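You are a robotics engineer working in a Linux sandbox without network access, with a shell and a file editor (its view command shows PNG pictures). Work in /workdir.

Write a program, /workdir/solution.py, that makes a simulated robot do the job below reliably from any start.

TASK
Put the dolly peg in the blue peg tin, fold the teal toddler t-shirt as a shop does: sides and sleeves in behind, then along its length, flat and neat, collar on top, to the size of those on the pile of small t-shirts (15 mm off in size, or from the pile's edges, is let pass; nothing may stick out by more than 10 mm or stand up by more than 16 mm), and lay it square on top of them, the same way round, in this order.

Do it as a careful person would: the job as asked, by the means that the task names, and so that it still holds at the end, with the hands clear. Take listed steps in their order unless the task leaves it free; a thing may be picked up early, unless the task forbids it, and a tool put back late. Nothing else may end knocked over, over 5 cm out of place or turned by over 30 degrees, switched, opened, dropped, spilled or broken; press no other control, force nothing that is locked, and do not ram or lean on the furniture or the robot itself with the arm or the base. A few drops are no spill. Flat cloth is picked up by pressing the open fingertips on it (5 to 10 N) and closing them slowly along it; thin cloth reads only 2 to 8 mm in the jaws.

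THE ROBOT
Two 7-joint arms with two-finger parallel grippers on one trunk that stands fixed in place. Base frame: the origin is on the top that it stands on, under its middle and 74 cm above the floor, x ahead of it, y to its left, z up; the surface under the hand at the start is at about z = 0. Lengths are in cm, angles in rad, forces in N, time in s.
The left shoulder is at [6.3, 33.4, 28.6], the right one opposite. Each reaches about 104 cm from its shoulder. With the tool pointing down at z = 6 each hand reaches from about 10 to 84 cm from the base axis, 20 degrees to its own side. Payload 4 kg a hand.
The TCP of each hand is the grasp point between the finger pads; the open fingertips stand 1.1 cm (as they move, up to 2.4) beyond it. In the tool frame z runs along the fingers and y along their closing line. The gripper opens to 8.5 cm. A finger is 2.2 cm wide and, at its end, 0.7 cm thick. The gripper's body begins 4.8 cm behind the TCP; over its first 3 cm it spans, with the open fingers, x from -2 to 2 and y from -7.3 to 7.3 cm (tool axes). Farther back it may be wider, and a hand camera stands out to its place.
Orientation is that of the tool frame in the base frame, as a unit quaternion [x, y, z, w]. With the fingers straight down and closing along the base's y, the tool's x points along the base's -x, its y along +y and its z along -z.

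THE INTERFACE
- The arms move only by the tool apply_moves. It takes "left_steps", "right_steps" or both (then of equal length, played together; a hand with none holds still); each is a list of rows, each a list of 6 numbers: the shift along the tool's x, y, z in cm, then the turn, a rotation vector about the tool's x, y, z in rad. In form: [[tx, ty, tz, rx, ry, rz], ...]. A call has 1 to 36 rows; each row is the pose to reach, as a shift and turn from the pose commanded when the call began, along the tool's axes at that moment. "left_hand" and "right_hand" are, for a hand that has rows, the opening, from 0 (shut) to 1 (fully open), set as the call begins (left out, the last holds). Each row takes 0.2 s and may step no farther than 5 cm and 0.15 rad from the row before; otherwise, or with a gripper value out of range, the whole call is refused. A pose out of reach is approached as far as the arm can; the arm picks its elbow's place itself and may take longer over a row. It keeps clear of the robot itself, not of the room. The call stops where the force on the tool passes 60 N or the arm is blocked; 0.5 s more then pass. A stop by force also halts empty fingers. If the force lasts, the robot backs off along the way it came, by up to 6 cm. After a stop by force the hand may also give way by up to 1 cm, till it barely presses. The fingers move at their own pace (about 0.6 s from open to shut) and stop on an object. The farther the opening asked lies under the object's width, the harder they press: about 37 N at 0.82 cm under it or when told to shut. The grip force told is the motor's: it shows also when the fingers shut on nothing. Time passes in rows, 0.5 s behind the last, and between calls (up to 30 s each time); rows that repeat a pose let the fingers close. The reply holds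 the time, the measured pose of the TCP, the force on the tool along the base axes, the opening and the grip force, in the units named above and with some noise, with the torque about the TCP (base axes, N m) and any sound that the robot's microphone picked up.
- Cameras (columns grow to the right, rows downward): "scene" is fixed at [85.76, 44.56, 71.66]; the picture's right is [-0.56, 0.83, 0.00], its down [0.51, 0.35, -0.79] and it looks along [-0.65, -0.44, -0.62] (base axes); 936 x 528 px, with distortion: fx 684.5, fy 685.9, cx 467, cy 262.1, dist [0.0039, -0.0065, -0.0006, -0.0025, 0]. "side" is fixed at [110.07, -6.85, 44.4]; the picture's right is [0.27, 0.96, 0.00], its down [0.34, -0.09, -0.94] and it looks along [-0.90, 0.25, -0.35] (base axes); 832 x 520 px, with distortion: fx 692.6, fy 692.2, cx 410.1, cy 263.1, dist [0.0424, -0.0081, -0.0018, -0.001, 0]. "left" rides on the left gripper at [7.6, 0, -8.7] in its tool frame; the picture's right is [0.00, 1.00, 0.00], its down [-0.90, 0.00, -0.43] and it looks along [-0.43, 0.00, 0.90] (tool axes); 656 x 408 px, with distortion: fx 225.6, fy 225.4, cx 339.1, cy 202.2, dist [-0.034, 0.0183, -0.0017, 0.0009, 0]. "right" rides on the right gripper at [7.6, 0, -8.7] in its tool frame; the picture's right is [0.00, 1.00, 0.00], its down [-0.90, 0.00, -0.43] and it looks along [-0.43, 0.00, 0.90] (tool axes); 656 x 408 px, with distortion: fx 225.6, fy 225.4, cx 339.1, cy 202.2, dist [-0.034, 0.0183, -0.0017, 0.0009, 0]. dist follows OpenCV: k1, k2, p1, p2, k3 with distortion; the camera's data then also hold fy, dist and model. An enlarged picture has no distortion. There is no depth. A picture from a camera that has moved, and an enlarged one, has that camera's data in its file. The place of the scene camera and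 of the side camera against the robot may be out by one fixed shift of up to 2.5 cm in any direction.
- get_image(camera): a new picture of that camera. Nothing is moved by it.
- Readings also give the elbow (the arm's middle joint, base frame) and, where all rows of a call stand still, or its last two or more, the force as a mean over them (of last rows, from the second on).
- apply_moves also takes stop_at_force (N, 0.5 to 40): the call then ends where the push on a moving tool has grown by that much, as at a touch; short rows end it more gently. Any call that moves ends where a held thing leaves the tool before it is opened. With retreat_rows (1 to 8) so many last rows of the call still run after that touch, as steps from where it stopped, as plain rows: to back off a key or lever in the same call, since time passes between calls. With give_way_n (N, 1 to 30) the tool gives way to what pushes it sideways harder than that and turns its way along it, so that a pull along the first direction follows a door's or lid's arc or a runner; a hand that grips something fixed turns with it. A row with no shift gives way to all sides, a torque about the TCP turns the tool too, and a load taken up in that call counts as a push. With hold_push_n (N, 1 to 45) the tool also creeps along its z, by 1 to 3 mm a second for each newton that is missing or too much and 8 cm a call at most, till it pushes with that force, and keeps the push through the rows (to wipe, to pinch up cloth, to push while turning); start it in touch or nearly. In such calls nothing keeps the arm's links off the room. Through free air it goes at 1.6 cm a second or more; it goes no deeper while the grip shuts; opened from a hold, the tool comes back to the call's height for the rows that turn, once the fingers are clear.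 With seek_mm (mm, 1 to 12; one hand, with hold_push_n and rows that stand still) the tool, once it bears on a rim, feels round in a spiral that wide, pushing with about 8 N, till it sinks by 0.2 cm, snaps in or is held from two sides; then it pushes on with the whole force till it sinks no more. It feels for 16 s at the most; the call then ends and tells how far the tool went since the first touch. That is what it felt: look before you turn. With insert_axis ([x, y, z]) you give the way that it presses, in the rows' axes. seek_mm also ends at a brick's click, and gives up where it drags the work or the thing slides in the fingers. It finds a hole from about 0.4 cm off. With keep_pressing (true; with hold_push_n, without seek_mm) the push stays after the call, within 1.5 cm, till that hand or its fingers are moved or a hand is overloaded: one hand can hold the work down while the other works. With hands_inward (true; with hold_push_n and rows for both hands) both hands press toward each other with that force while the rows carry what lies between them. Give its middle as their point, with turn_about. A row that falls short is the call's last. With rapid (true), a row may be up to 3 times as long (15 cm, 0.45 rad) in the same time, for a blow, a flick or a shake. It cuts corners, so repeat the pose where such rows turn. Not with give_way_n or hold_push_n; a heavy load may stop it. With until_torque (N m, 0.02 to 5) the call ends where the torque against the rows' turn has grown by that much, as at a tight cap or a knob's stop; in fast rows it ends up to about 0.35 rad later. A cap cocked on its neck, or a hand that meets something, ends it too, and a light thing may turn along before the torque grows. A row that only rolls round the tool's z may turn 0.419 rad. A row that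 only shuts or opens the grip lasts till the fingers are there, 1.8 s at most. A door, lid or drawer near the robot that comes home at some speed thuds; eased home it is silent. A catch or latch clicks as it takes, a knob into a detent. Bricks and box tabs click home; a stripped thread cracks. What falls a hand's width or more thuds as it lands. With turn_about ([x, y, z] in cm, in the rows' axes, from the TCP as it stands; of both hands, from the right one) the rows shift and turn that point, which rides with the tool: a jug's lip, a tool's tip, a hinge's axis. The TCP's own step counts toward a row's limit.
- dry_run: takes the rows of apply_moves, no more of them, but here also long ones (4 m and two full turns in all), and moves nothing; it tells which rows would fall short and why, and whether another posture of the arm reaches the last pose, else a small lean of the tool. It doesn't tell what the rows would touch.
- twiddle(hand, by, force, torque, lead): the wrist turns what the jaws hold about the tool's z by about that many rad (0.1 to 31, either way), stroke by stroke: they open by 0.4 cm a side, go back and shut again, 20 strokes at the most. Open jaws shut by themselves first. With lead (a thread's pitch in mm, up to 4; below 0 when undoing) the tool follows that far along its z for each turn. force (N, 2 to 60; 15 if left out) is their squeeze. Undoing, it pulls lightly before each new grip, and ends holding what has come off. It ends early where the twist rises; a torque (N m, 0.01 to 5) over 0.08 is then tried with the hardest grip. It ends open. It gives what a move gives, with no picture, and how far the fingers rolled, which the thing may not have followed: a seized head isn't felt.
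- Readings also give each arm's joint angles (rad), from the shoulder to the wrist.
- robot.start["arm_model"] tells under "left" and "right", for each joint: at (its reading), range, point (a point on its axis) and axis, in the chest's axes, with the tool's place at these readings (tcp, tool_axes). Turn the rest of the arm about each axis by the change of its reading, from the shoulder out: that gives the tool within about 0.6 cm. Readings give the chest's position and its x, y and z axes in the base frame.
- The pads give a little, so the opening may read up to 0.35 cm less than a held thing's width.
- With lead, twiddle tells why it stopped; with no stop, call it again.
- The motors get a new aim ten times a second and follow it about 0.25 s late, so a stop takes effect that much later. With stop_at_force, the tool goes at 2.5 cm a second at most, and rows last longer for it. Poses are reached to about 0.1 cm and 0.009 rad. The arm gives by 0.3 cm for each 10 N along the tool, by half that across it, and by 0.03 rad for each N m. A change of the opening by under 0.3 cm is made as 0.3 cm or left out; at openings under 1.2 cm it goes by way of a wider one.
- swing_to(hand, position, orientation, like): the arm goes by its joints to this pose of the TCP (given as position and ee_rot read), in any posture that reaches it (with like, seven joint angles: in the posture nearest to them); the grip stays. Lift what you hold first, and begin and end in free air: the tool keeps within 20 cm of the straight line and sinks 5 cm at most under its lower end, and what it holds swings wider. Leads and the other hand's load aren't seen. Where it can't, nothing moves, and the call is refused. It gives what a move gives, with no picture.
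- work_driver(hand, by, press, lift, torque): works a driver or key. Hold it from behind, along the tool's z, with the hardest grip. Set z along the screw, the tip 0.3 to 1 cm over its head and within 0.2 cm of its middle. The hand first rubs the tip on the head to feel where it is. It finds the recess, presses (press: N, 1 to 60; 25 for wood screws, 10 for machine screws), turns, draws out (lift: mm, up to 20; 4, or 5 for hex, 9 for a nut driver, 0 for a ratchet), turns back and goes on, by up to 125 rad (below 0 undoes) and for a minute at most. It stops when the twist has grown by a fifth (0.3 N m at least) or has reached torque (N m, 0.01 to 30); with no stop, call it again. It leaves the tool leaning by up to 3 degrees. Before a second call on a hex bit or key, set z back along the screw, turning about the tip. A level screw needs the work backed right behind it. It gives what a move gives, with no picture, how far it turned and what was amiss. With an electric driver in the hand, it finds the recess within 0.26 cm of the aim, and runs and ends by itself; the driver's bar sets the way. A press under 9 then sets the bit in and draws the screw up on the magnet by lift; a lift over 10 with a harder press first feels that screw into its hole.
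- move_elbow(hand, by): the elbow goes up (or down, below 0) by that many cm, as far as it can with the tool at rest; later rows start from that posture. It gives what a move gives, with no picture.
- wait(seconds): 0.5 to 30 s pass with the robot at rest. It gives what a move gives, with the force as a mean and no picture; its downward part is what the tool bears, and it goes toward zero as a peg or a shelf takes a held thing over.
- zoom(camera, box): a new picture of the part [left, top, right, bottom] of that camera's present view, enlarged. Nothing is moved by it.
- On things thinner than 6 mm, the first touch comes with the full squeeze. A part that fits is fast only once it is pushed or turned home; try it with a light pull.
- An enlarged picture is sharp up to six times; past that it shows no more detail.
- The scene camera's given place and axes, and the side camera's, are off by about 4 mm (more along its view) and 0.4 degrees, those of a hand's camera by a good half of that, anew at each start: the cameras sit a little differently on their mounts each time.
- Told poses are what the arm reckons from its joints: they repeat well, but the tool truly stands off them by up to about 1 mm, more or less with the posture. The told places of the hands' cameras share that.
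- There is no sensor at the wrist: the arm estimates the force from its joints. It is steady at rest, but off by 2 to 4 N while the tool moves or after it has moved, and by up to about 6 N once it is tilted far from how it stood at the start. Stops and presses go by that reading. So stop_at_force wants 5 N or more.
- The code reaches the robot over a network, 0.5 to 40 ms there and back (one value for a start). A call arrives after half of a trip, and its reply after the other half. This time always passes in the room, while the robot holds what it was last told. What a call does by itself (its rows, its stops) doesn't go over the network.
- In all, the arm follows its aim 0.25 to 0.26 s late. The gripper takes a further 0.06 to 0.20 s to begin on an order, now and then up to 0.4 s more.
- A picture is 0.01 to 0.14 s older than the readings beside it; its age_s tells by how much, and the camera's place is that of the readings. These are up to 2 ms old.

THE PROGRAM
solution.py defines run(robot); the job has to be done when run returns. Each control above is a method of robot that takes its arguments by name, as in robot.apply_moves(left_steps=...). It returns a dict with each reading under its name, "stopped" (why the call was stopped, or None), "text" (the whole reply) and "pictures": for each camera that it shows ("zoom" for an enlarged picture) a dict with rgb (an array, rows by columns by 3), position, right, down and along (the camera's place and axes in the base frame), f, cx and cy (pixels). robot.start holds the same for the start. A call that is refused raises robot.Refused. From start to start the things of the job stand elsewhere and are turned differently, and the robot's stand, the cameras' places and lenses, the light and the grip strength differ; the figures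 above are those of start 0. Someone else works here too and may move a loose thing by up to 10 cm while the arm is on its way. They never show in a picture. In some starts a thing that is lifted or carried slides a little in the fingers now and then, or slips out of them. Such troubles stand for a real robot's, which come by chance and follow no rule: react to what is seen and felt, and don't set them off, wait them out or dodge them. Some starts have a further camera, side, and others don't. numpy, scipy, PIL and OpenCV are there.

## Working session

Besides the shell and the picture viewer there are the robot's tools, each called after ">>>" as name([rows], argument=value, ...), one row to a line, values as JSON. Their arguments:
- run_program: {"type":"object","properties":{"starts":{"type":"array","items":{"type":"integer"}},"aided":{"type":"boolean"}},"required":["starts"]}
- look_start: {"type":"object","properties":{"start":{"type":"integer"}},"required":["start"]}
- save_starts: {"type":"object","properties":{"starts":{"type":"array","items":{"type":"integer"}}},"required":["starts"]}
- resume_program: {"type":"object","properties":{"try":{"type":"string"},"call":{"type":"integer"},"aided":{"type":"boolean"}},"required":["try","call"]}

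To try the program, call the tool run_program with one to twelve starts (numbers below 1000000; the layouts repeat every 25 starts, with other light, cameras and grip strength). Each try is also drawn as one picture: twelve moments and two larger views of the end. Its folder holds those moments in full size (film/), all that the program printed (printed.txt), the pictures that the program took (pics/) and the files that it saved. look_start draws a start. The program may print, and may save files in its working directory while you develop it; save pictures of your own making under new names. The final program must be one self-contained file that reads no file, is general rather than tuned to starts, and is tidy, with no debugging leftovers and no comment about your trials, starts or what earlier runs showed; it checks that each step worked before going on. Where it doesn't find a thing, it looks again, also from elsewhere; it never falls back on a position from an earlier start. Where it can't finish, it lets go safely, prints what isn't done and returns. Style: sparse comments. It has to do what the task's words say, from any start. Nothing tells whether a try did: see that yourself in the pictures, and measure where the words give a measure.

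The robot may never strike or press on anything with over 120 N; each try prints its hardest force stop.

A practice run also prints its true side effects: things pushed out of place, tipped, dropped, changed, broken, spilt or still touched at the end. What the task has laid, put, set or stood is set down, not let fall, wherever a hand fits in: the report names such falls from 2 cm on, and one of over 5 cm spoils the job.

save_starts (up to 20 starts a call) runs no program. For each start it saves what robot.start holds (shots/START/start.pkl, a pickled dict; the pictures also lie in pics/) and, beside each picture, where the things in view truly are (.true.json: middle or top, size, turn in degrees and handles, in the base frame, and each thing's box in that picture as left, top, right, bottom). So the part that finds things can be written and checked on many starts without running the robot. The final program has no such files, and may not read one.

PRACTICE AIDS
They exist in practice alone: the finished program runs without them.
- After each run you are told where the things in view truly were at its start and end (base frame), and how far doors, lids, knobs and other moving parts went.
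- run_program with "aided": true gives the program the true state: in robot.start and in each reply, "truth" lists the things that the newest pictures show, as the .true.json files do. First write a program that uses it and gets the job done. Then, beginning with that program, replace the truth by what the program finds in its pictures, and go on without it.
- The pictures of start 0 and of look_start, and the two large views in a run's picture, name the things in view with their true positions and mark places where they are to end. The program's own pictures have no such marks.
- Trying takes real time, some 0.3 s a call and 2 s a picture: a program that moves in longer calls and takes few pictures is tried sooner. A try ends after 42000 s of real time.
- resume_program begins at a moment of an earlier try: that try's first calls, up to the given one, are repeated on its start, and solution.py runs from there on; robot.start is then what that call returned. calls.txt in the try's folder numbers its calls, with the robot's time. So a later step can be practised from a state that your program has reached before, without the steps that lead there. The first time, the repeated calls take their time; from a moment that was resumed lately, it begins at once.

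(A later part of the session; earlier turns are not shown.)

```bash
cd /workdir; cat src/d_plan.py
```

```text
Hold = namedtuple("Hold", "points yaws lean floor", defaults=((0.0, 0.0), 0.0))
Route = namedtuple("Route", "poses hands index cost")
PRESS_Z, DRAG, ARCH = 0.05, 5.0, 0.55
LAY_PITCH, FOLD_PITCH = 0.4, 0.7


def path(keys):
    """Keys of poses [..., hold, 6] as paths [..., hold, key, 6]."""
    return np.stack(np.broadcast_arrays(*keys), -2)


def pinching(hold):
    return [pose(hold.points - np.multiply(hold.lean, z), hold.floor + z, hold.yaws, hold.lean) for z in (8, PRESS_Z)]


def leaving(keys):
    """The keys, and one more that draws the fingers out along themselves."""
    back = -7 * pointing(keys[-1])
    return keys + [keys[-1] + pose(back, back[..., 2], 0)]


def lifting(hold, starts, way, depth, floor=0.0):
    """Keys that lift the cloth till it hangs free and bring the held points over the starts."""
    middles = [p.mean(-2, keepdims=True) for p in (hold.points, starts)]
    before, after = hold.points - middles[0], starts - middles[1]
    if starts.shape[-2] == 2:
        turn = wrap(heading(after) - heading(before))[..., :1]
    else:
        turn = wrap(heading(way) - hold.yaws)
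    keys, top = pinching(hold), depth + 7 + np.maximum(floor, hold.floor)
    for t, spread, z in ((0, 0.3, 0.4 * top), (0, 1, top - 3), (0.25, 1, top), (0.5, 1, top), (0.75, 1, top), (1, 1, depth + 2 + floor)):
        reach = norm(before) + (norm(after) - norm(before)) * spread
        place = middles[0] + (middles[1] - middles[0]) * t + along(heading(before) + turn * t) * reach[..., None]
        keys.append(pose(place, z, hold.yaws + turn * t))
    return keys


def laying(hold, ends, way, depth, end_z=0.6, pitch=0.0):
    """Keys that lift the cloth and lay it down along way, drawing it straight, with the fingers trailing by pitch."""
    keys = lifting(hold, ends - way * (depth + DRAG + 2), way, depth)
    yaws, lean = keys[-1][..., 3], -way * pitch
    low = pose(ends - way * 4, end_z + 2.4, yaws, lean)
    return keys + [keys[-1] + (low - keys[-1]) * t for t in (1 / 3, 2 / 3, 1)] + [pose(ends, end_z, yaws, lean)]


def folding(keys, ends, end_z):
    """The keys, and more that take the held points over in an arch to the ends."""
    start = keys[-1]
    shift = ends - start[..., :2]
    end = pose(ends, end_z, start[..., 3], -unit(shift) * FOLD_PITCH)
    rise = pose((0, 0), 0.8 + ARCH * norm(shift) / 2, 0)
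    return keys + [start + (end - start) * (1 - math.cos(a)) / 2 + rise * math.sin(a) for a in np.arange(1, 7) * math.pi / 6]


def stacking(hold, ends, way, depth, floor):
    """Keys that lift a packet by one end and lay it down along way on a floor."""
    keys = lifting(hold, ends - way * (depth + DRAG), way, depth, floor - 3)
    end, bulge = pose(ends, floor + 1.5, keys[-1][..., 3]), pose(way * 2, 2, 0)
    return keys + [keys[-1] + (end - keys[-1]) * t + bulge * math.sin(t * math.pi) for t in (0.25, 0.5, 0.75, 1)]


def gaps(balls, radii, others, other_radii):
    """How far each ball is from the nearest of the others."""
    return (norm(balls[..., None, :] - others[..., None, :, :]) - other_radii).min(-1) - radii


class Planner:
    """Finds routes that keep the arms in reach and clear of everything. A route's poses run by key and hand."""

    BODY = np.array([(0, 0, 3)] + [(-0.7 - 0.37 * (z - 10), 0, z) for z in range(10, 71, 6)])
    BODY_RADII = np.array([7.0] + [5.3] * 11)
    HOME = np.array([38.0, 0.0])
    # How far a pose may be bent: in place, height, yaw, and lean with and across the yaw.
    PINCH_GIVE = (0, 0, 0, 0.1, 0.2, 0.15)
    LAY_GIVE = (0, 0, 0, 0.2, 0.3, 0.3)
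    HANG_GIVE = (0, 0, 0, 0.35, 0.45, 0.45)
    FREE_GIVE = (6, 6, 6, 0.35, 0.35, 0.35)

    def __init__(self, arms, room):
        self.arms, self.room = [arms[s] for s in SIDES], room
        self.tried = []  # DEV
        parks = [np.array([46.0, 51.0 * SIGN[s]]) for s in SIDES]
        self.parked = np.array([pose(p, 26, arm.inward(p)) for p, arm in zip(parks, self.arms)])

    def faults(self, poses):
        """By how much the pairs of poses miss each of their limits."""
        radii, hand = Arm.RADII, Arm.HAND_BALLS
        balls = [arm.balls(poses[..., i, :]) for i, arm in enumerate(self.arms)]
        between, middle = poses[..., 0, :2] - poses[..., 1, :2], poses[..., :2].mean(-2)
        ahead = unit(sum(unit(middle - arm.base) for arm in self.arms) + (0.3, 0))
        uncrossed = dot(between, left_of(ahead)) + 0.4 * norm(between)
        spare = [uncrossed[..., None]]
        for i, (arm, own) in enumerate(zip(self.arms, balls)):
            q = poses[..., i, :]
            spare += [gaps(own[..., 5:, :], radii[5:], balls[1 - i], radii) - 1,
                      gaps(own[..., 7:, :], radii[7:], self.BODY, self.BODY_RADII) - 1.5,
                      gaps(own[..., hand, :], radii[hand], own[..., :6, :], radii[:6]) - 3.5,
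                      self.room.headroom(own[..., hand, :]) - radii[hand],
                      np.stack([2 * arm.joints(q)[2] - 1, (2.8 - np.abs(arm.twist(q))) * 20], -1)]
        return np.maximum(0, -np.concatenate(spare, -1))

    def choices(self, paths):
        """Each way to give the paths [..., hold, key, 6] to the hands; a hand without one is parked."""
        count = paths.shape[-3]
        for hands in itertools.permutations(range(2), count):
            for flips in itertools.product((0, math.pi), repeat=count):
                poses = np.tile(self.parked, paths.shape[:-3] + paths.shape[-2:-1] + (1, 1))
                for q, hand, flip in zip(np.moveaxis(paths, -3, 0), hands, flips):
                    twist = self.arms[hand].twist(q) - flip
                    turns = np.round((twist.max(-1) + twist.min(-1)) / (4 * math.pi))[..., None]
                    poses[..., hand, :] = q + pose((0, 0), 0, flip + 2 * math.pi * turns)
                yield hands, poses

    def strain(self, poses):
        """A quick guess at the cost of routes before they are bent."""
        height = poses[..., 2].min(-1)
        return (self.faults(poses).sum(-1) * np.select([height <= PRESS_Z, height < 8], [0.3, 0.06], 0.02)).sum(-1)

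    def least_strain(self, keys):
        return np.min([self.strain(poses) for _, poses in self.choices(path(keys))], 0)

    def bend(self, poses, give):
        """The poses, bent within their give till they are safe, and the cost of that; None if they can't be."""
        ahead, nudges = along(poses[..., 3]), 1e-3 * np.eye(13, 12, -1).reshape(13, 1, 2, 6)

        def bent(u):
            d = u * give
            return poses + np.concatenate([d[..., :4], d[..., 4:5] * ahead + d[..., 5:] * left_of(ahead)], -1)

        def cost(x):
            u = x.reshape(poses.shape)
            faults = (self.faults(bent(u + nudges)) ** 2).sum(-1)
            steps = np.diff(u, axis=0, prepend=u[:1], append=u[-1:])
            slope = ((faults[1:] - faults[0]) * 1e3).T.reshape(u.shape) + 0.2 * u - 0.4 * np.diff(steps, axis=0)
            return faults[0].sum() + 0.1 * (u ** 2).sum() + 0.2 * (steps ** 2).sum(), slope.ravel()

        fit = optimize.minimize(cost, np.zeros(poses.size), jac=True, method="L-BFGS-B",
                                bounds=[(-3, 3)] * poses.size, options={"maxiter": 70, "ftol": 1e-4})
        result = bent(fit.x.reshape(poses.shape))
        self.tried.append((self.faults(result), result))  # DEV
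        return (result, fit.fun) if self.faults(result).max() < 1.0 else None

    def routes(self, paths, costs=0.0, tries=24):
        """Safe routes along one of the paths [choice, hold, key, 6], the cheapest first."""
        paths = paths.reshape((-1,) + paths.shape[-3:])
        costs = np.broadcast_to(costs, len(paths))
        ranked = []
        for hands, poses in self.choices(paths):
            guess = costs + self.strain(poses)
            # Each later pick of a kind counts for less, so that other kinds get their turn.
            ranked += [(guess[i] + 0.5 * n, hands, i, poses[i]) for n, i in enumerate(np.argsort(guess)[:tries])]
        ranked.sort(key=lambda entry: entry[0])
        for start in range(0, tries, 6):
            found = []
            for _, hands, i, poses in ranked[start:start + 6]:
                give = np.where(poses[..., 2:3] < 8, self.LAY_GIVE, self.HANG_GIVE)
                give[1] = self.PINCH_GIVE
                give[:, [h for h in range(2) if h not in hands]] = 0
                safe = self.bend(poses, give)
                if safe:
                    found.append(Route(safe[0], hands, i, costs[i] + safe[1]))
            yield from sorted(found, key=lambda route: route.cost)

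    def flight(self, start, goal):
        """A route through the air that goes round each arm's own base, with the hands well apart."""
        t = (1 - np.cos(np.linspace(0, math.pi, 15)[1:-1, None])) / 2
        bases = np.array([arm.base for arm in self.arms])
        out, back = start[:, :2] - bases, goal[:, :2] - bases
        poses = start + (goal - start) * t[..., None]
        radius = norm(out) + (norm(back) - norm(out)) * t
        places = bases + along(heading(out) + (heading(back) - heading(out)) * t) * radius[..., None]
        between = places - places[:, ::-1]
        poses[..., :2] = places + unit(between) * np.maximum(0, 14 - norm(between) / 2)[..., None]
        poses[..., 2] = np.maximum(poses[..., 2], 12)
        safe = self.bend(poses, np.array(self.FREE_GIVE))
        return np.concatenate([safe[0], [goal]]) if safe else None

    def placements(self, outlines, count=8):
        """Frames that put the weighted outlines on free table, the best few for each heading, and their costs."""
        lattice = Grid((0, 0), 60, 0.3).all_places().reshape(-1, 2)
        parts = [np.vstack([dense(o, 2.5), lattice[SHEET.sample(SHEET.filled(o), lattice, 0) > 0.5]]) for o, _ in outlines]
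        points = np.vstack(parts)
        weights = np.concatenate([np.full(len(part), weight) for part, (_, weight) in zip(parts, outlines)])
        centres, space = Grid(self.HOME, np.array([34, 46]), 0.5).all_places().reshape(-1, 1, 2), self.room.space()
        found = []
        for angle in np.arange(24) * math.pi / 12:
            places = Frame(centres, angle).place(points)
            cost = 0.1 * np.clip(1.5 - TABLE.sample(space, places, -20), 0, 9) ** 2 @ weights
            cost += (norm(np.average(places, 1, weights) - self.HOME) / 20) ** 2
            found += [(centres[i], [angle], cost[i]) for i in np.argsort(cost)[:count]]
        found.sort(key=lambda entry: entry[2])
        centres, angles, costs = map(np.array, zip(*[entry for entry in found if entry[2] < found[0][2] + 25]))
        return Frame(centres, angles), costs
```

```bash
cd /workdir; cat src/b_see.py src/c_shirt.py
```

```text
class Grid:
    """A patch of the level plane as seen from above: rows run along -x, columns along -y."""

    def __init__(self, centre, half, scale):
        self.scale = scale
        self.corner = xy(centre) + half
        self.shape = tuple(np.broadcast_to(np.round(2 * np.asarray(half) * scale).astype(int), 2))

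    def places(self, cells):
        return self.corner - (np.asarray(cells) + 0.5) / self.scale

    def cells(self, places):
        return (self.corner - np.asarray(places)) * self.scale - 0.5

    def all_places(self):
        return self.places(np.moveaxis(np.indices(self.shape), 0, -1))

    def sample(self, field, places, outside):
        cells = np.moveaxis(self.cells(places), -1, 0)
        return ndimage.map_coordinates(field, cells, order=1, cval=outside, output=float)

    def disc(self, radius):
        n = 2 * max(1, round(radius * self.scale)) + 1
        return cv2.getStructuringElement(cv2.MORPH_ELLIPSE, (n, n))

    def opened(self, mask, radius):
        return cv2.morphologyEx(mask.astype(np.uint8), cv2.MORPH_OPEN, self.disc(radius)) > 0

    def closed(self, mask, radius):
        return cv2.morphologyEx(mask.astype(np.uint8), cv2.MORPH_CLOSE, self.disc(radius)) > 0

    def grown(self, mask, radius):
        return cv2.dilate(mask.astype(np.uint8), self.disc(radius)) > 0

    def depth(self, mask):
        """Distance to the mask's edge, above zero inside it."""
        inside, outside = (cv2.distanceTransform(m.astype(np.uint8), cv2.DIST_L2, 0) for m in (mask, ~mask))
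        return np.clip(np.where(mask, inside - 0.5, 0.5 - outside) / self.scale, -200, 200)

    def blobs(self, mask, least):
        labels, n = ndimage.label(mask)
        sizes = np.bincount(labels.ravel(), minlength=n + 1)[1:] / self.scale ** 2
        return [ndimage.binary_fill_holes(labels == i + 1) for i in np.argsort(-sizes) if sizes[i] >= least]

    def area(self, mask):
        return mask.sum() / self.scale ** 2

    def outline(self, mask):
        found = cv2.findContours(mask.astype(np.uint8), cv2.RETR_EXTERNAL, cv2.CHAIN_APPROX_NONE)[0]
        return self.places(max(found, key=len)[:, 0, ::-1])

    def middle(self, mask):
        return self.places(ndimage.center_of_mass(mask))

    def box(self, mask):
        """The least rectangle round the mask: its frame, headed along its length, and its width and length."""
        centre, size, angle = cv2.minAreaRect(self.outline(mask).astype(np.float32))
        angle = math.radians(angle + (90 if size[1] > size[0] else 0))
        return Frame(np.array(centre), angle), np.sort(size) + 1 / self.scale

    def hull(self, mask):
        return self.filled(cv2.convexHull(self.outline(mask).astype(np.float32))[:, 0])

    def filled(self, polygon):
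        mask = np.zeros(self.shape, np.uint8)
        return cv2.fillPoly(mask, [np.round(self.cells(polygon)[:, ::-1] * 16).astype(np.int32)], 1, shift=4) > 0


def tints(rgb):
    """Green against red, and blue against green."""
    f = np.log(rgb.astype(np.float32) + 2)
    return f[..., 1] - f[..., 0], f[..., 2] - f[..., 1]


class View:
    """A picture laid onto a grid at height z; its tints are told against the table's."""

    def __init__(self, picture, grid, z, table):
        self.grid = grid
        self.table_is = table  # DEV
        places = grid.all_places()
        uv = np.nan_to_num(project(picture, np.dstack([places, np.full(grid.shape, z)])), nan=-9).astype(np.float32)
        h, w = picture["rgb"].shape[:2]
        self.seen = (uv[..., 0] > 1) & (uv[..., 0] < w - 2) & (uv[..., 1] > 1) & (uv[..., 1] < h - 2)
        self.rgb = cv2.remap(np.asarray(picture["rgb"], np.float32), uv[..., 0], uv[..., 1], cv2.INTER_LINEAR)
        soft = cv2.GaussianBlur(self.rgb, (0, 0), 1.0)
        u, v = tints(soft)
        self.u, self.v, self.light = u - table[0], v - table[1], soft[..., 1] / table[2]
        self.clipped = soft[..., 0] > 247

    def table(self):
        return self.seen & (self.u > -0.075) & ((self.u < 0.1) | self.clipped & (self.u < 0.25)) & (np.abs(self.v) < 0.17)

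    def coloured(self):
        """Neither the table's colour nor the grey of the robot, nor a blend of the two."""
        return self.seen & (self.light > 0.25) & ((self.u < -0.11) | (np.abs(self.v - 1.55 * self.u) > 0.33))

    def teal(self):
        return self.seen & (self.u > 0.34) & (self.v > 0.45 * self.u) & (self.v < 1.05 * self.u) & (self.light > 0.15)

    def printed(self):
        """White or yellow, as the print on the shirt's front."""
        return self.seen & (self.light > 0.9) & (self.u > -0.05) & (self.u < 0.4) & ((self.u > 0.12) | (self.v < -0.15))

    def blue(self):
        return self.seen & (self.u > 0.25) & (self.v > 0.57) & (self.v > 1.2 * self.u)

    def red(self):
        return self.seen & (self.u < -0.2) & (self.v > 0.2)


def table_colour(picture):
    """The commonest wood colour of the top ahead of the robot, and how much of it is washed out."""
    rgb = View(picture, Grid((32, 0), np.array([22, 30]), 2), 0, (0, 0, 1)).rgb.reshape(-1, 3)
    u, v = tints(rgb)
    wood = (rgb[:, 1] > 40) & (u < 0.02) & (u > -0.45) & (v < -0.1)
    if wood.sum() < 200:
        return (-0.25, -0.43, 130.0), 1.0
    return (np.median(u[wood]), np.median(v[wood]), np.median(rgb[wood, 1])), float(np.mean(rgb[:, 1] > 245))


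TABLE = Grid((35, 0), np.array([45, 70]), 2)
Thing = namedtuple("Thing", "frame size")


def rectangle(size):
    return np.array([[-1, 1], [1, 1], [1, -1], [-1, -1]]) * np.asarray(size) / 2


def patches(grid, mask, least):
    return grid.blobs(grid.closed(grid.opened(mask, 0.2), 0.4), least)


def find_tin(view, on_top):
    for mask in patches(view.grid, view.blue(), 40):
        frame, size = view.grid.box(mask)
        if 5 < size[0] < 14 and 11 < size[1] < 22 and on_top(frame.centre):
            return Thing(frame, size)
    return None


def find_pile(view, on_top):
    """The top shirt of the pile, headed toward its collar, where the shoulders leave the corners bare."""
    for mask in patches(view.grid, view.red(), 150):
        frame, size = view.grid.box(mask)
        if 15 < size[0] and size[1] < 24 and view.grid.area(mask) > 0.8 * size.prod() and on_top(frame.centre):
            bare = norm(view.grid.outline(mask)[:, None] - frame.place(rectangle(size))).min(0)
            quarter = int(np.argmax(np.minimum(bare, np.roll(bare, -1)) + [0.2, 0, 0.2, 0]))
            return Thing(Frame(frame.centre, frame.angle - quarter * math.pi / 2), size[::-1] if quarter % 2 else size)
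    return None


def peg_kernels(scale, angle):
    """A peg's quarters as filters: light wood, a dark slot, and a shadow round it."""
    size = 12 * scale + 1
    across, length = np.moveaxis(Frame(0, angle).local(Grid((0, 0), size / scale / 2, 3 * scale).all_places()), -1, 0)
    beyond = np.maximum(np.abs(across) - 0.7, np.abs(length) - 4.5)
    shade = np.select([beyond > 0, (np.abs(across) < 0.17) & (length < 1)], [-0.5, -1.0], 1.0)
    for a, b in itertools.product((1, -1), repeat=2):
        part = (beyond < 0.7) & (a * across > 0) & (b * length > 0)
        kernel = np.where(part, shade - shade[part].mean(), 0).astype(np.float32)
        yield cv2.resize(kernel * 18 / np.abs(kernel).sum(), (size, size), interpolation=cv2.INTER_AREA)


def find_peg(view, within):
    """The likeliest place of the peg, and its contrast."""
    grid, angles = view.grid, np.arange(48) * math.pi / 24
    light, wood = np.log(view.rgb[..., 1] + 2), view.table().astype(np.float32)
    share, ground = (cv2.GaussianBlur(f, (0, 0), 2 * grid.scale) for f in (wood, wood * light))
    light = np.clip(light - ground / (share + 1e-3), -0.7, 0.4)
    quarters = np.array([[cv2.filter2D(light, -1, k) for k in peg_kernels(grid.scale, a)] for a in angles])
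    hidden = grid.opened(~view.seen | (view.light < 0.3), 0.5)
    scores = (2 * quarters.min(1) + quarters.mean(1)) / 3 * (within & (share > 0.7) & (grid.depth(hidden) < -2.5))
    best = np.unravel_index(scores.argmax(), scores.shape)
    return Frame(grid.places(best[1:]), angles[best[0]]), scores[best]


def find_shirt(view):
    """The teal patch, with its print."""
    grid = view.grid
    for teal in patches(grid, view.teal(), 60):
        return patches(grid, teal | grid.hull(teal) & view.printed(), 0)[0]
    return None


def relief(pictures, grid, levels):
    """The height at which the weave matches best between the pictures, at each place; nan where that is unclear."""
    def weave(picture, z):
        light = np.log(View(picture, grid, z, (0, 0, 1)).rgb[..., 1] + 2)
        fine = cv2.GaussianBlur(light, (0, 0), 0.8) - cv2.GaussianBlur(light, (0, 0), 0.33 * grid.scale)
        return fine / np.sqrt(cv2.GaussianBlur(fine ** 2, (0, 0), 0.3 * grid.scale) + 1e-5)

    match = np.array([np.mean([cv2.GaussianBlur(a * b, (0, 0), 0.5 * grid.scale)
                               for a, b in itertools.combinations([weave(p, z) for p in pictures], 2)], 0) for z in levels])
    heights = levels[match.argmax(0)]
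    smooth = np.abs(heights - ndimage.median_filter(heights, int(1.5 * grid.scale))) < 0.4
    return np.where(smooth & (match.max(0) > 0.3), heights, np.nan)


class Room:
    """What is known of the top: where it ends, what stands on it, and how much room there is at each place."""

    LOW, TALL = 4.3, 16.0

    def __init__(self, posts):
        self.to_posts = np.min([norm(TABLE.all_places() - p) for p in posts], 0) - 5.5
        self.inside = self.to_low = self.to_others = np.full(TABLE.shape, 99.0)
        self.tin = self.pile = None

    def learn(self, views):
        shirt = np.any([mask for mask in map(find_shirt, views) if mask is not None] + [self.inside > 999], 0)
        taken = np.any([TABLE.opened(v.coloured(), 0.5) for v in views], 0) & ~TABLE.grown(shirt, 1.5)
        bare = TABLE.closed(np.any([v.table() for v in views], 0) & ~taken | shirt, 0.5)
        parts = TABLE.blobs(TABLE.opened(bare, 1.5), 500)
        if not parts:
            raise Trouble("the table top is not made out")
        top = TABLE.hull(parts[0])
        self.inside = TABLE.depth(top)
        for view in views:
            self.follow(view)
        self.to_others = -TABLE.depth(TABLE.opened(top & ~bare & (self.to_posts > 8) & (self.to_low > 4), 1.0))

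    def on_top(self, p):
        return TABLE.sample(self.inside, [p], -99)[0] > -2

    def follow(self, view, least=3.0):
        """Keeps track of the tin and the pile, if they are seen to have moved by at least that much."""
        def newer(old, new):
            return new if new and (not old or norm(new.frame.centre - old.frame.centre) >= least) else old

        self.tin, self.pile = newer(self.tin, find_tin(view, self.on_top)), newer(self.pile, find_pile(view, self.on_top))
        low = np.zeros(TABLE.shape, bool)
        for thing in filter(None, (self.tin, self.pile)):
            low |= TABLE.filled(thing.frame.place(rectangle(thing.size + 0.6)))
        self.to_low = -TABLE.depth(low)

    def space(self):
        ahead = TABLE.all_places()[..., 0] - 3
        return np.min([self.inside, self.to_posts, self.to_low, self.to_others - 2, ahead], 0)

    def headroom(self, points):
        low, others = (TABLE.sample(field, points[..., :2], 99) for field in (self.to_low, self.to_others))
        z = points[..., 2]
        return np.min([z + 0.5, np.maximum(z - self.LOW, low - 1), np.maximum(z - self.TALL, others)], 0)


HEM, CUFF = np.array([14.5, -18.5]), np.array([22.4, 10.0])
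HEM_OUT, CUFF_OUT = unit([1.0, -1.0]), unit([1.0, 0.2])
HALF = np.array([HEM, (14.3, 3.8), (18.0, 3.0), CUFF, (12.3, 15.8), (5.9, 18.6), (4.8, 19.8), (2.5, 18.7), (0, 18.4)])
PATTERN = np.vstack([HALF, HALF[-2::-1] * [-1, 1]])
SHEET = Grid((0, 0), 60, 4)
PATTERN_DEPTH = SHEET.depth(SHEET.filled(PATTERN)) - 0.1
Tip = namedtuple("Tip", "point out merit")
Block = namedtuple("Block", "frame size ragged")


def dense(polygon, step):
    return np.vstack([np.linspace(a, b, int(norm(b - a) / step) + 1, endpoint=False)
                      for a, b in zip(polygon, np.roll(polygon, -1, 0))])


class Crease(namedtuple("Crease", "angle offset")):
    """A line across the pattern; what lies beyond it is turned over."""

    def beyond(self, p):
        return dot(p, along(self.angle)) - self.offset

    def mirrored(self, p):
        return p - 2 * self.beyond(p)[..., None] * along(self.angle)

    def folded(self, p):
        return np.where(self.beyond(p)[..., None] > 0, self.mirrored(p), p)

    def depth(self, p):
        layers = SHEET.sample(PATTERN_DEPTH, [p, self.mirrored(p)], -30)
        return np.minimum(-self.beyond(p), layers.max(0))


NO_CREASE = Crease(0.0, 50.0)


class Lie(namedtuple("Lie", "frame crease misfit")):
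    """How the shirt lies, if it is flat but for one crease."""

    def place(self, p):
        return self.frame.place(self.crease.folded(p))

    def under(self, place):
        """The points of the pattern that lie at a place, one for each layer."""
        p = self.frame.local(place)
        layers = np.array([p, self.crease.mirrored(p)])
        depths = SHEET.sample(PATTERN_DEPTH, layers, -30)
        return layers[depths >= min(-1.5, depths.max())]

    def covered(self, p):
        """How deep the pattern's point p lies inside the other layer."""
        return SHEET.sample(PATTERN_DEPTH, [self.crease.mirrored(p)], -30)[0]


class Catalogue:
    """The pattern's outlines under all single creases, to be matched at any turn."""

    RADII, TURNS = np.arange(4, 28, 1.5), np.arange(72) * math.pi / 36

    def __init__(self):
        self.polar = self.RADII[:, None, None] * along(self.TURNS)
        cells = Grid((0, 0), 30, 1).all_places()
        self.creases = [Crease(a, d) for a in self.TURNS[::2] for d in np.arange(0, 24, 2.0)]
        self.middles = [cells[c.depth(cells) > 0].mean(0) for c in self.creases]
        self.shapes = np.array([self.signature(c.depth(m + self.polar)) for c, m in zip(self.creases, self.middles)])

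    def signature(self, depth):
        return np.clip(depth, -2, 2) * np.sqrt(self.RADII)[:, None]

    def guesses(self, cloth, count):
        seen = self.signature(cloth.depth(Frame(cloth.middle, 0.0).place(self.polar)))
        overlap = np.fft.irfft((np.fft.rfft(seen) * np.fft.rfft(self.shapes).conj()).sum(1))
        cost = (self.shapes ** 2).sum((1, 2)) - 2 * overlap.max(1)
        for i in np.argsort(cost)[:count]:
            angle = self.TURNS[overlap[i].argmax()]
            yield np.r_[cloth.middle - Frame(0, angle).way(self.middles[i]), angle, self.creases[i]]


class Cloth:
    """The shirt as seen from above."""

    def __init__(self, view, mask):
        self.view = view  # DEV
        self.grid, self.mask, self.places = view.grid, mask, view.grid.all_places()
        self.area, self.middle = self.grid.area(mask), self.grid.middle(mask)
        self.edge, self.field = self.grid.outline(mask), self.grid.depth(mask)
        self.shade = ndimage.gaussian_gradient_magnitude(np.log(view.rgb[..., 1] + 2), 0.15 * self.grid.scale) * self.grid.scale
        self.print_area = self.grid.area(self.grid.opened(view.printed() & (self.field > 0.5), 0.25))

    def depth(self, p):
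        return self.grid.sample(self.field, p, -20)

    def extreme(self, way, near, within):
        """The point of the outline that lies farthest along way, near a place."""
        gaps = norm(self.edge - near)
        edge = self.edge[gaps <= max(within, gaps.min())]
        reach = edge @ way
        return edge[reach > reach.max() - 0.15].mean(0)

    def rim(self, near, inward):
        """Where the cloth begins, going inward past a place."""
        line = near + np.linspace(-3, 4, 71)[:, None] * inward
        inside = self.depth(line) > 0
        return line[inside.argmax()] if inside.any() else near

    def tip(self, way, near, within):
        """A corner of the outline. A sharp one with no other edges near it is likely a single layer."""
        point = self.extreme(way, near, within)
        gaps = norm(self.places - point)
        out = unit(point - self.places[self.mask & (gaps < 3.5)].mean(0))
        inner = self.shade[(self.field > 0.55) & (gaps < 4)]
        rough = np.percentile(inner, 90) if len(inner) else 1.0
        return Tip(point, out, -10 * max(self.mask[gaps < 3].mean(), 0.24) - 3 * rough)

    def tips(self):
        disc = self.grid.disc(3.0).astype(np.float32)
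        share = self.grid.sample(cv2.filter2D(self.mask.astype(np.float32), -1, disc / disc.sum()), self.edge, 1)
        found = []
        for p in self.edge[np.argsort(share)[:np.count_nonzero(share < 0.42)]]:
            if all(norm(p - tip.point) > 4 for tip in found):
                found.append(self.tip(unit(p - self.places[self.mask & (norm(self.places - p) < 3.5)].mean(0)), p, 1.5))
        return found

    def lie(self, catalogue):
        edge, rim = self.edge[::6], dense(PATTERN, 1.5)

        def misses(x):
            frame, crease = Frame(x[:2], x[2]), Crease(*x[3:])
            return np.r_[crease.depth(frame.local(edge)), np.minimum(self.depth(frame.place(crease.folded(rim))), 0)]

        fits = [optimize.least_squares(misses, x, loss="cauchy", f_scale=0.5, x_scale=[1, 1, 0.05, 0.05, 1], max_nfev=30)
                for x in catalogue.guesses(self, 14)]
        best = min(fits, key=lambda fit: fit.cost)
        x = best.x
        crease = Crease(*x[3:]) if Crease(*x[3:]).beyond(PATTERN).max() > 2.5 else NO_CREASE
        return Lie(Frame(x[:2], x[2]), crease, np.minimum(np.abs(best.fun), 3).sum() / len(edge))

    def block(self, angle):
        """The folded shirt as a rectangle headed about that way, and how far anything sticks out of it."""
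        for _ in range(3):
            frame = Frame(self.middle, angle)
            x, y = frame.local(self.edge).T
            band = (y > y.min() + 2) & (y < y.max() - 4.5)
            sides = [band & (k * x > 0) for k in (-1, 1)]
            if min(side.sum() for side in sides) < 20:
                return Block(frame, np.zeros(2), 99.0)
            angle -= np.mean([np.polyfit(y[side], x[side], 1)[0] for side in sides])
        low = np.array([np.median(x[sides[0]]), np.median(y[(y < 0) & (np.abs(x) < 0.7 * x.max())])])
        high = np.array([np.median(x[sides[1]]), y.max()])
        ragged = max(low[0] - x.min(), x.max() - high[0], low[1] - y.min())
        return Block(Frame(frame.place((low + high) / 2), frame.angle), high - low, ragged)
```

```bash
cd /workdir; cat src/e_work.py src/f_peg.py src/h_run.py
```

```text
Shot = namedtuple("Shot", "camera picture")
STATIONS = np.array([(38.0, 26.0), (38.0, -26.0), (46.0, 0.0)])
JAWS, PAT_JAWS = 3.0, 4.0


def by_side(poses, hands=(0, 1)):
    return {SIDES[i]: poses[:, i] for i in hands}


class Worker:
    """Looks about, and takes the hands where they are wanted."""

    def __init__(self, robot):
        self.bot = Bot(robot)
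        self.room = Room([np.zeros(2)] + [arm.base for arm in self.bot.arm.values()])
        self.planner = Planner(self.bot.arm, self.room)
        self.colours, self.eyes = {}, SIDES

    def view(self, shot, grid, z):
        return View(shot.picture, grid, z, self.colours[shot.camera])

    def closeup(self, shot, centre, radius, z):
        picture = self.bot.zoom(shot.camera, shot.picture, centre, radius)
        return self.view(Shot(shot.camera, picture), Grid(centre, radius + 1, 8), z)

    def survey(self):
        """Finds which hand cameras see well, and maps the top with them."""
        self.swing([self.bot.arm[s].eye_pose(over) for s, over in zip(SIDES, STATIONS)])
        shots, washed = [Shot(s, self.bot.picture(s)) for s in SIDES], {}
        for s, picture in shots:
            self.colours[s], washed[s] = table_colour(picture)
        self.eyes = [s for s in SIDES if washed[s] <= max(0.3, min(washed.values()))]
        shots = [shot if shot.camera in self.eyes else self.look(over) for shot, over in zip(shots, STATIONS)]
        shots.append(self.look(STATIONS[2]))
        self.room.learn([self.view(shot, TABLE, 1.5) for shot in shots[::-1]])
        return shots[::-1]

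    def look(self, over, distance=58):
        poses = {s: self.bot.arm[s].eye_pose(over, distance) for s in self.eyes}
        for s in sorted(poses, key=lambda s: abs(norm(over - self.bot.arm[s].base) - 44)):
            goal = self.planner.parked.copy()
            goal[SIDES.index(s)] = poses[s]
            if self.fly(goal, {s: OPEN}):
                return Shot(s, self.bot.picture(s))
        raise Trouble("no camera can be brought over the work")

    def locate(self, name, finder):
        """The tin or the pile, measured from straight above, and the view of it."""
        places = [thing.frame.centre for thing in [getattr(self.room, name)] if thing] + list(STATIONS)
        for _ in range(6):
            if not places:
                break
            over = places.pop(0)
            shot = self.look(over, 48)
            rough = finder(self.view(shot, TABLE, 3.2), self.room.on_top)
            if rough and norm(rough.frame.centre - over) > 7:
                places.insert(0, rough.frame.centre)
            elif rough:
                view = self.closeup(shot, rough.frame.centre, 17, 3.2)
                if thing := finder(view, self.room.on_top):
                    self.room.follow(view, 0)
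                    return thing, view
        raise Trouble(f"the {name} is not found")

    def swing(self, goal):
        waiting = dict(zip(SIDES, goal))
        for s in SIDES * 2:
            if s in waiting and self.bot.swing(s, waiting[s]):
                del waiting[s]
        return not waiting

    def hop(self, goal, grip):
        self.bot.resync()
        poses = self.planner.flight(np.array([self.bot.cmd[s] for s in SIDES]), goal)
        return poses is not None and self.bot.can(by_side(poses)) and self.bot.go(by_side(poses), grip=grip)

    def fly(self, goal, grip=None):
        """Takes both hands through the air, by way of their parking places if need be."""
        return self.hop(goal, grip) or self.swing(self.planner.parked) and self.hop(goal, grip)

    def approach(self, routes, opening):
        """Brings the hands over the start of the first route that the arms can follow."""
        for route in routes:
            for s, park in zip(SIDES, self.planner.parked):
                if self.bot.contorted(s) and self.bot.cmd[s][2] > 15:
                    self.bot.swing(s, park)
            paths = by_side(route.poses[1:], route.hands)
            if self.fly(route.poses[0], dict.fromkeys(paths, opening)) and self.bot.can(paths):
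                return route
        return None

    def pinch(self, poses):
        poses = {s: raised(q, norm(q[4:])) for s, q in poses.items()}
        if self.bot.go({s: [raised(q, 2)] for s, q in poses.items()}):
            self.bot.go({s: [q] for s, q in poses.items()}, step=0.8)
            self.bot.grip(dict.fromkeys(poses, 0))
        return self.holding(poses)

    def holding(self, sides):
        return all(0.1 < self.bot.width(s) < 2 for s in sides)

    def carry(self, paths):
        """Follows the paths with the cloth. After a slip, what is still held is laid down all the same."""
        if self.bot.go(paths):
            return self.holding(paths)
        key = np.sum([norm(p[:, :3] - self.bot.cmd[s][:3]) for s, p in paths.items()], 0).argmin()
        if not self.bot.go({s: p[key:] for s, p in paths.items()}):
            self.lower(paths)
        return False

    def lower(self, sides):
        drop = min(self.bot.cmd[s][2] for s in sides) - 6
        if drop > 0:
            self.bot.go({s: [raised(self.bot.cmd[s], -drop)] for s in sides}, stop_at_force=15)

    def let_go(self, sides, opening=3.0, away=None):
        self.bot.grip(dict.fromkeys(sides, opening))
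        self.bot.go({s: [away[s] if away else raised(self.bot.cmd[s], 9)] for s in sides}, step=3)

    def handle(self, routes, opening):
        """Takes the cloth along one of the routes. Gives that route, or None, and whether the cloth came along."""
        route = self.approach(routes, opening)
        if not route:
            return None, False
        paths = by_side(route.poses, route.hands)
        done = self.pinch({s: p[1] for s, p in paths.items()}) and self.carry({s: p[2:-1] for s, p in paths.items()})
        self.let_go(paths, away=done and {s: p[-1] for s, p in paths.items()})
        return route, done

    def pat(self, places, way, floor):
        """Presses the cloth down at each place with two fingertips that are spread along way."""
        keys = [pose([p], floor + z, heading(left_of(way))) for p in places for z in (5.5, 0, 5.5)]
        route = self.approach(self.planner.routes(path(keys), tries=6), PAT_JAWS)
        if route:
            (side, poses), = by_side(route.poses, route.hands).items()
            poses[1::3, 2] += 1.5 * norm(poses[1::3, 4:]) - 0.2
            if not self.bot.go({side: np.repeat(poses, np.tile([1, 2, 1], len(places)), 0)[1:]}, step=3):
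                self.let_go([side])
        return route is not None

    def heights(self, centre, radius, levels):
        """A height map from three pictures taken a little apart."""
        side, picture = self.look(centre, 46)
        pictures, home = [self.bot.zoom(side, picture, centre, radius + 3)], self.bot.cmd[side]
        for turn in (-1.0, 1.0):
            back = along(self.bot.arm[side].inward(centre) + turn) * 8
            if not any(self.bot.can({side: [q]}) and self.bot.go({side: [q]}) for q in (home + pose(k * back, 0, 0) for k in (1, -1))):
                raise Trouble("the height of the t-shirt cannot be measured")
            pictures.append(self.bot.zoom(side, self.bot.picture(side), centre, radius + 3))
        grid = Grid(centre, radius, 10)
        return grid, relief(pictures, grid, levels)

    def give_up(self):
        """Sets down whatever is held, and draws the hands back."""
        for s in SIDES:
            if self.bot.width(s) < 2:
                self.lower([s])
            if self.bot.cmd[s][2] < 10:
                self.let_go([s])


class PegWork:
    """Puts the peg in the tin."""

    SURE, HOVER, GRASP_Z = 0.24, 13.0, 0.3

    def __init__(self, worker):
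        self.worker, self.bot, self.room = worker, worker.bot, worker.room

    def run(self, shots):
        for _ in range(5):
            self.worker.locate("tin", find_tin)
            peg = self.seek(shots)
            if peg and self.move(peg) and self.in_tin():
                return
            shots = self.worker.survey()
            if self.in_tin():
                return
        raise Trouble("the peg could not be put in the tin")

    def seek(self, shots):
        """Tries the likeliest places in the wide views from close by."""
        grid = Grid((40, 0), np.array([36, 58]), 4)
        places = grid.all_places()
        within = TABLE.sample(np.minimum(self.room.inside, self.room.to_low), places, -9) > 0.5
        views = [self.worker.view(shot, grid, 1.0) for shot in shots]
        for _ in range(4):
            guess = max((find_peg(view, within) for view in views), key=lambda found: found[1])[0].centre
            peg, contrast = find_peg(self.worker.closeup(self.worker.look(guess, 45), guess, 15, 1.0), True)
            if contrast > self.SURE:
                return peg
            within &= norm(places - guess) > 8
        return None

    def routes(self, peg):
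        """From a place along the peg to the tin, with the peg along the tin's length."""
        tin, paths, costs = self.room.tin.frame, [], []
        for offset, half in itertools.product((0.5, -1.5, 2.5), (0, math.pi)):
            start, yaw = peg.place([0, offset]), peg.angle + wrap(tin.angle + half - peg.angle)
            end = tin.centre + along(yaw) * offset
            keys = [pose(start, z, peg.angle) for z in (self.HOVER, self.GRASP_Z, self.HOVER)]
            keys += [pose((start + end) / 2, 18, (peg.angle + yaw) / 2), pose(end, 18, yaw), pose(end, 5, yaw)]
            paths.append([keys])
            costs.append(0.3 * abs(offset) + 0.3 * abs(yaw - peg.angle) + max(0, 4.5 - TABLE.sample(self.room.to_low, [start], 99)[0]))
        routes = self.worker.planner.routes(np.array(paths), np.array(costs), 12)
        return sorted(routes, key=lambda route: route.cost + 3 * (SIDES[route.hands[0]] not in self.worker.eyes))

    def sight(self, side, centre, z):
        return self.worker.view(Shot(side, self.bot.picture(side)), Grid(centre, 18, 8), z)

    def move(self, peg):
        for _ in range(4):
            route = self.worker.approach(self.routes(peg), 3.4)
            if not route:
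                return False
            (side, poses), = by_side(route.poses, route.hands).items()
            if side not in self.worker.eyes:
                break
            before, (peg, contrast) = peg, find_peg(self.sight(side, peg.centre, 1.0), True)
            if contrast < self.SURE:
                return False
            poses[:3, :2] += peg.centre - before.centre
            if norm(peg.centre - before.centre) < 1.2 and abs(wrap(peg.angle - before.angle)) < 0.2:
                break
        if self.bot.go({side: [raised(poses[1], 5)]}):
            self.bot.go({side: [raised(poses[1], norm(poses[1, 4:]))]}, step=1.5)
            self.bot.grip({side: 0.9})
        carried = self.held(side) and self.bot.go({side: poses[2:5]}) and self.held(side)
        if carried:
            self.set_down(side, poses[5])
        else:
            self.worker.lower([side])
        self.worker.let_go([side], 2.6)
        return carried

    def held(self, side):
        return 1.0 < self.bot.width(side) < 2

    def set_down(self, side, target):
        """Follows the tin if it has been moved, and lowers the peg till it touches the floor."""
        for _ in range(3):
            old = self.room.tin.frame
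            self.room.follow(self.sight(side, old.centre, 3.3), 1.5)
            new = self.room.tin.frame
            if new is old:
                break
            target = pose(target[:2] + new.centre - old.centre, 5, target[3] + wrap(2 * (new.angle - old.angle)) / 2, target[4:])
            self.bot.go({side: [raised(target, 13)]})
        if self.bot.go({side: [target, raised(target, -2.5)]}, step=2.5):
            self.bot.go({side: [raised(target, -4.8)]}, step=0.5, stop_at_force=6)

    def in_tin(self):
        tin, view = self.worker.locate("tin", find_tin)
        inner = view.grid.filled(tin.frame.place(rectangle(tin.size - 1.5)))
        return view.grid.area(view.grid.opened(inner & (view.v < 0.25) & (view.light > 0.4), 0.15)) > 4


def run(robot):
    worker = Worker(robot)
    undone = ["the peg is not in the tin", "the t-shirt is not neatly folded on the pile"]
    try:
        shots = worker.survey()
        PegWork(worker).run(shots)
        del undone[0]
        ShirtWork(worker, shots).run()
        print("The peg is in the tin and the t-shirt lies folded on the pile.")
    except (Trouble, robot.Refused) as trouble:
        worker.give_up()
        print(f"Not finished ({trouble}): {'; '.join(undone)}.")
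```

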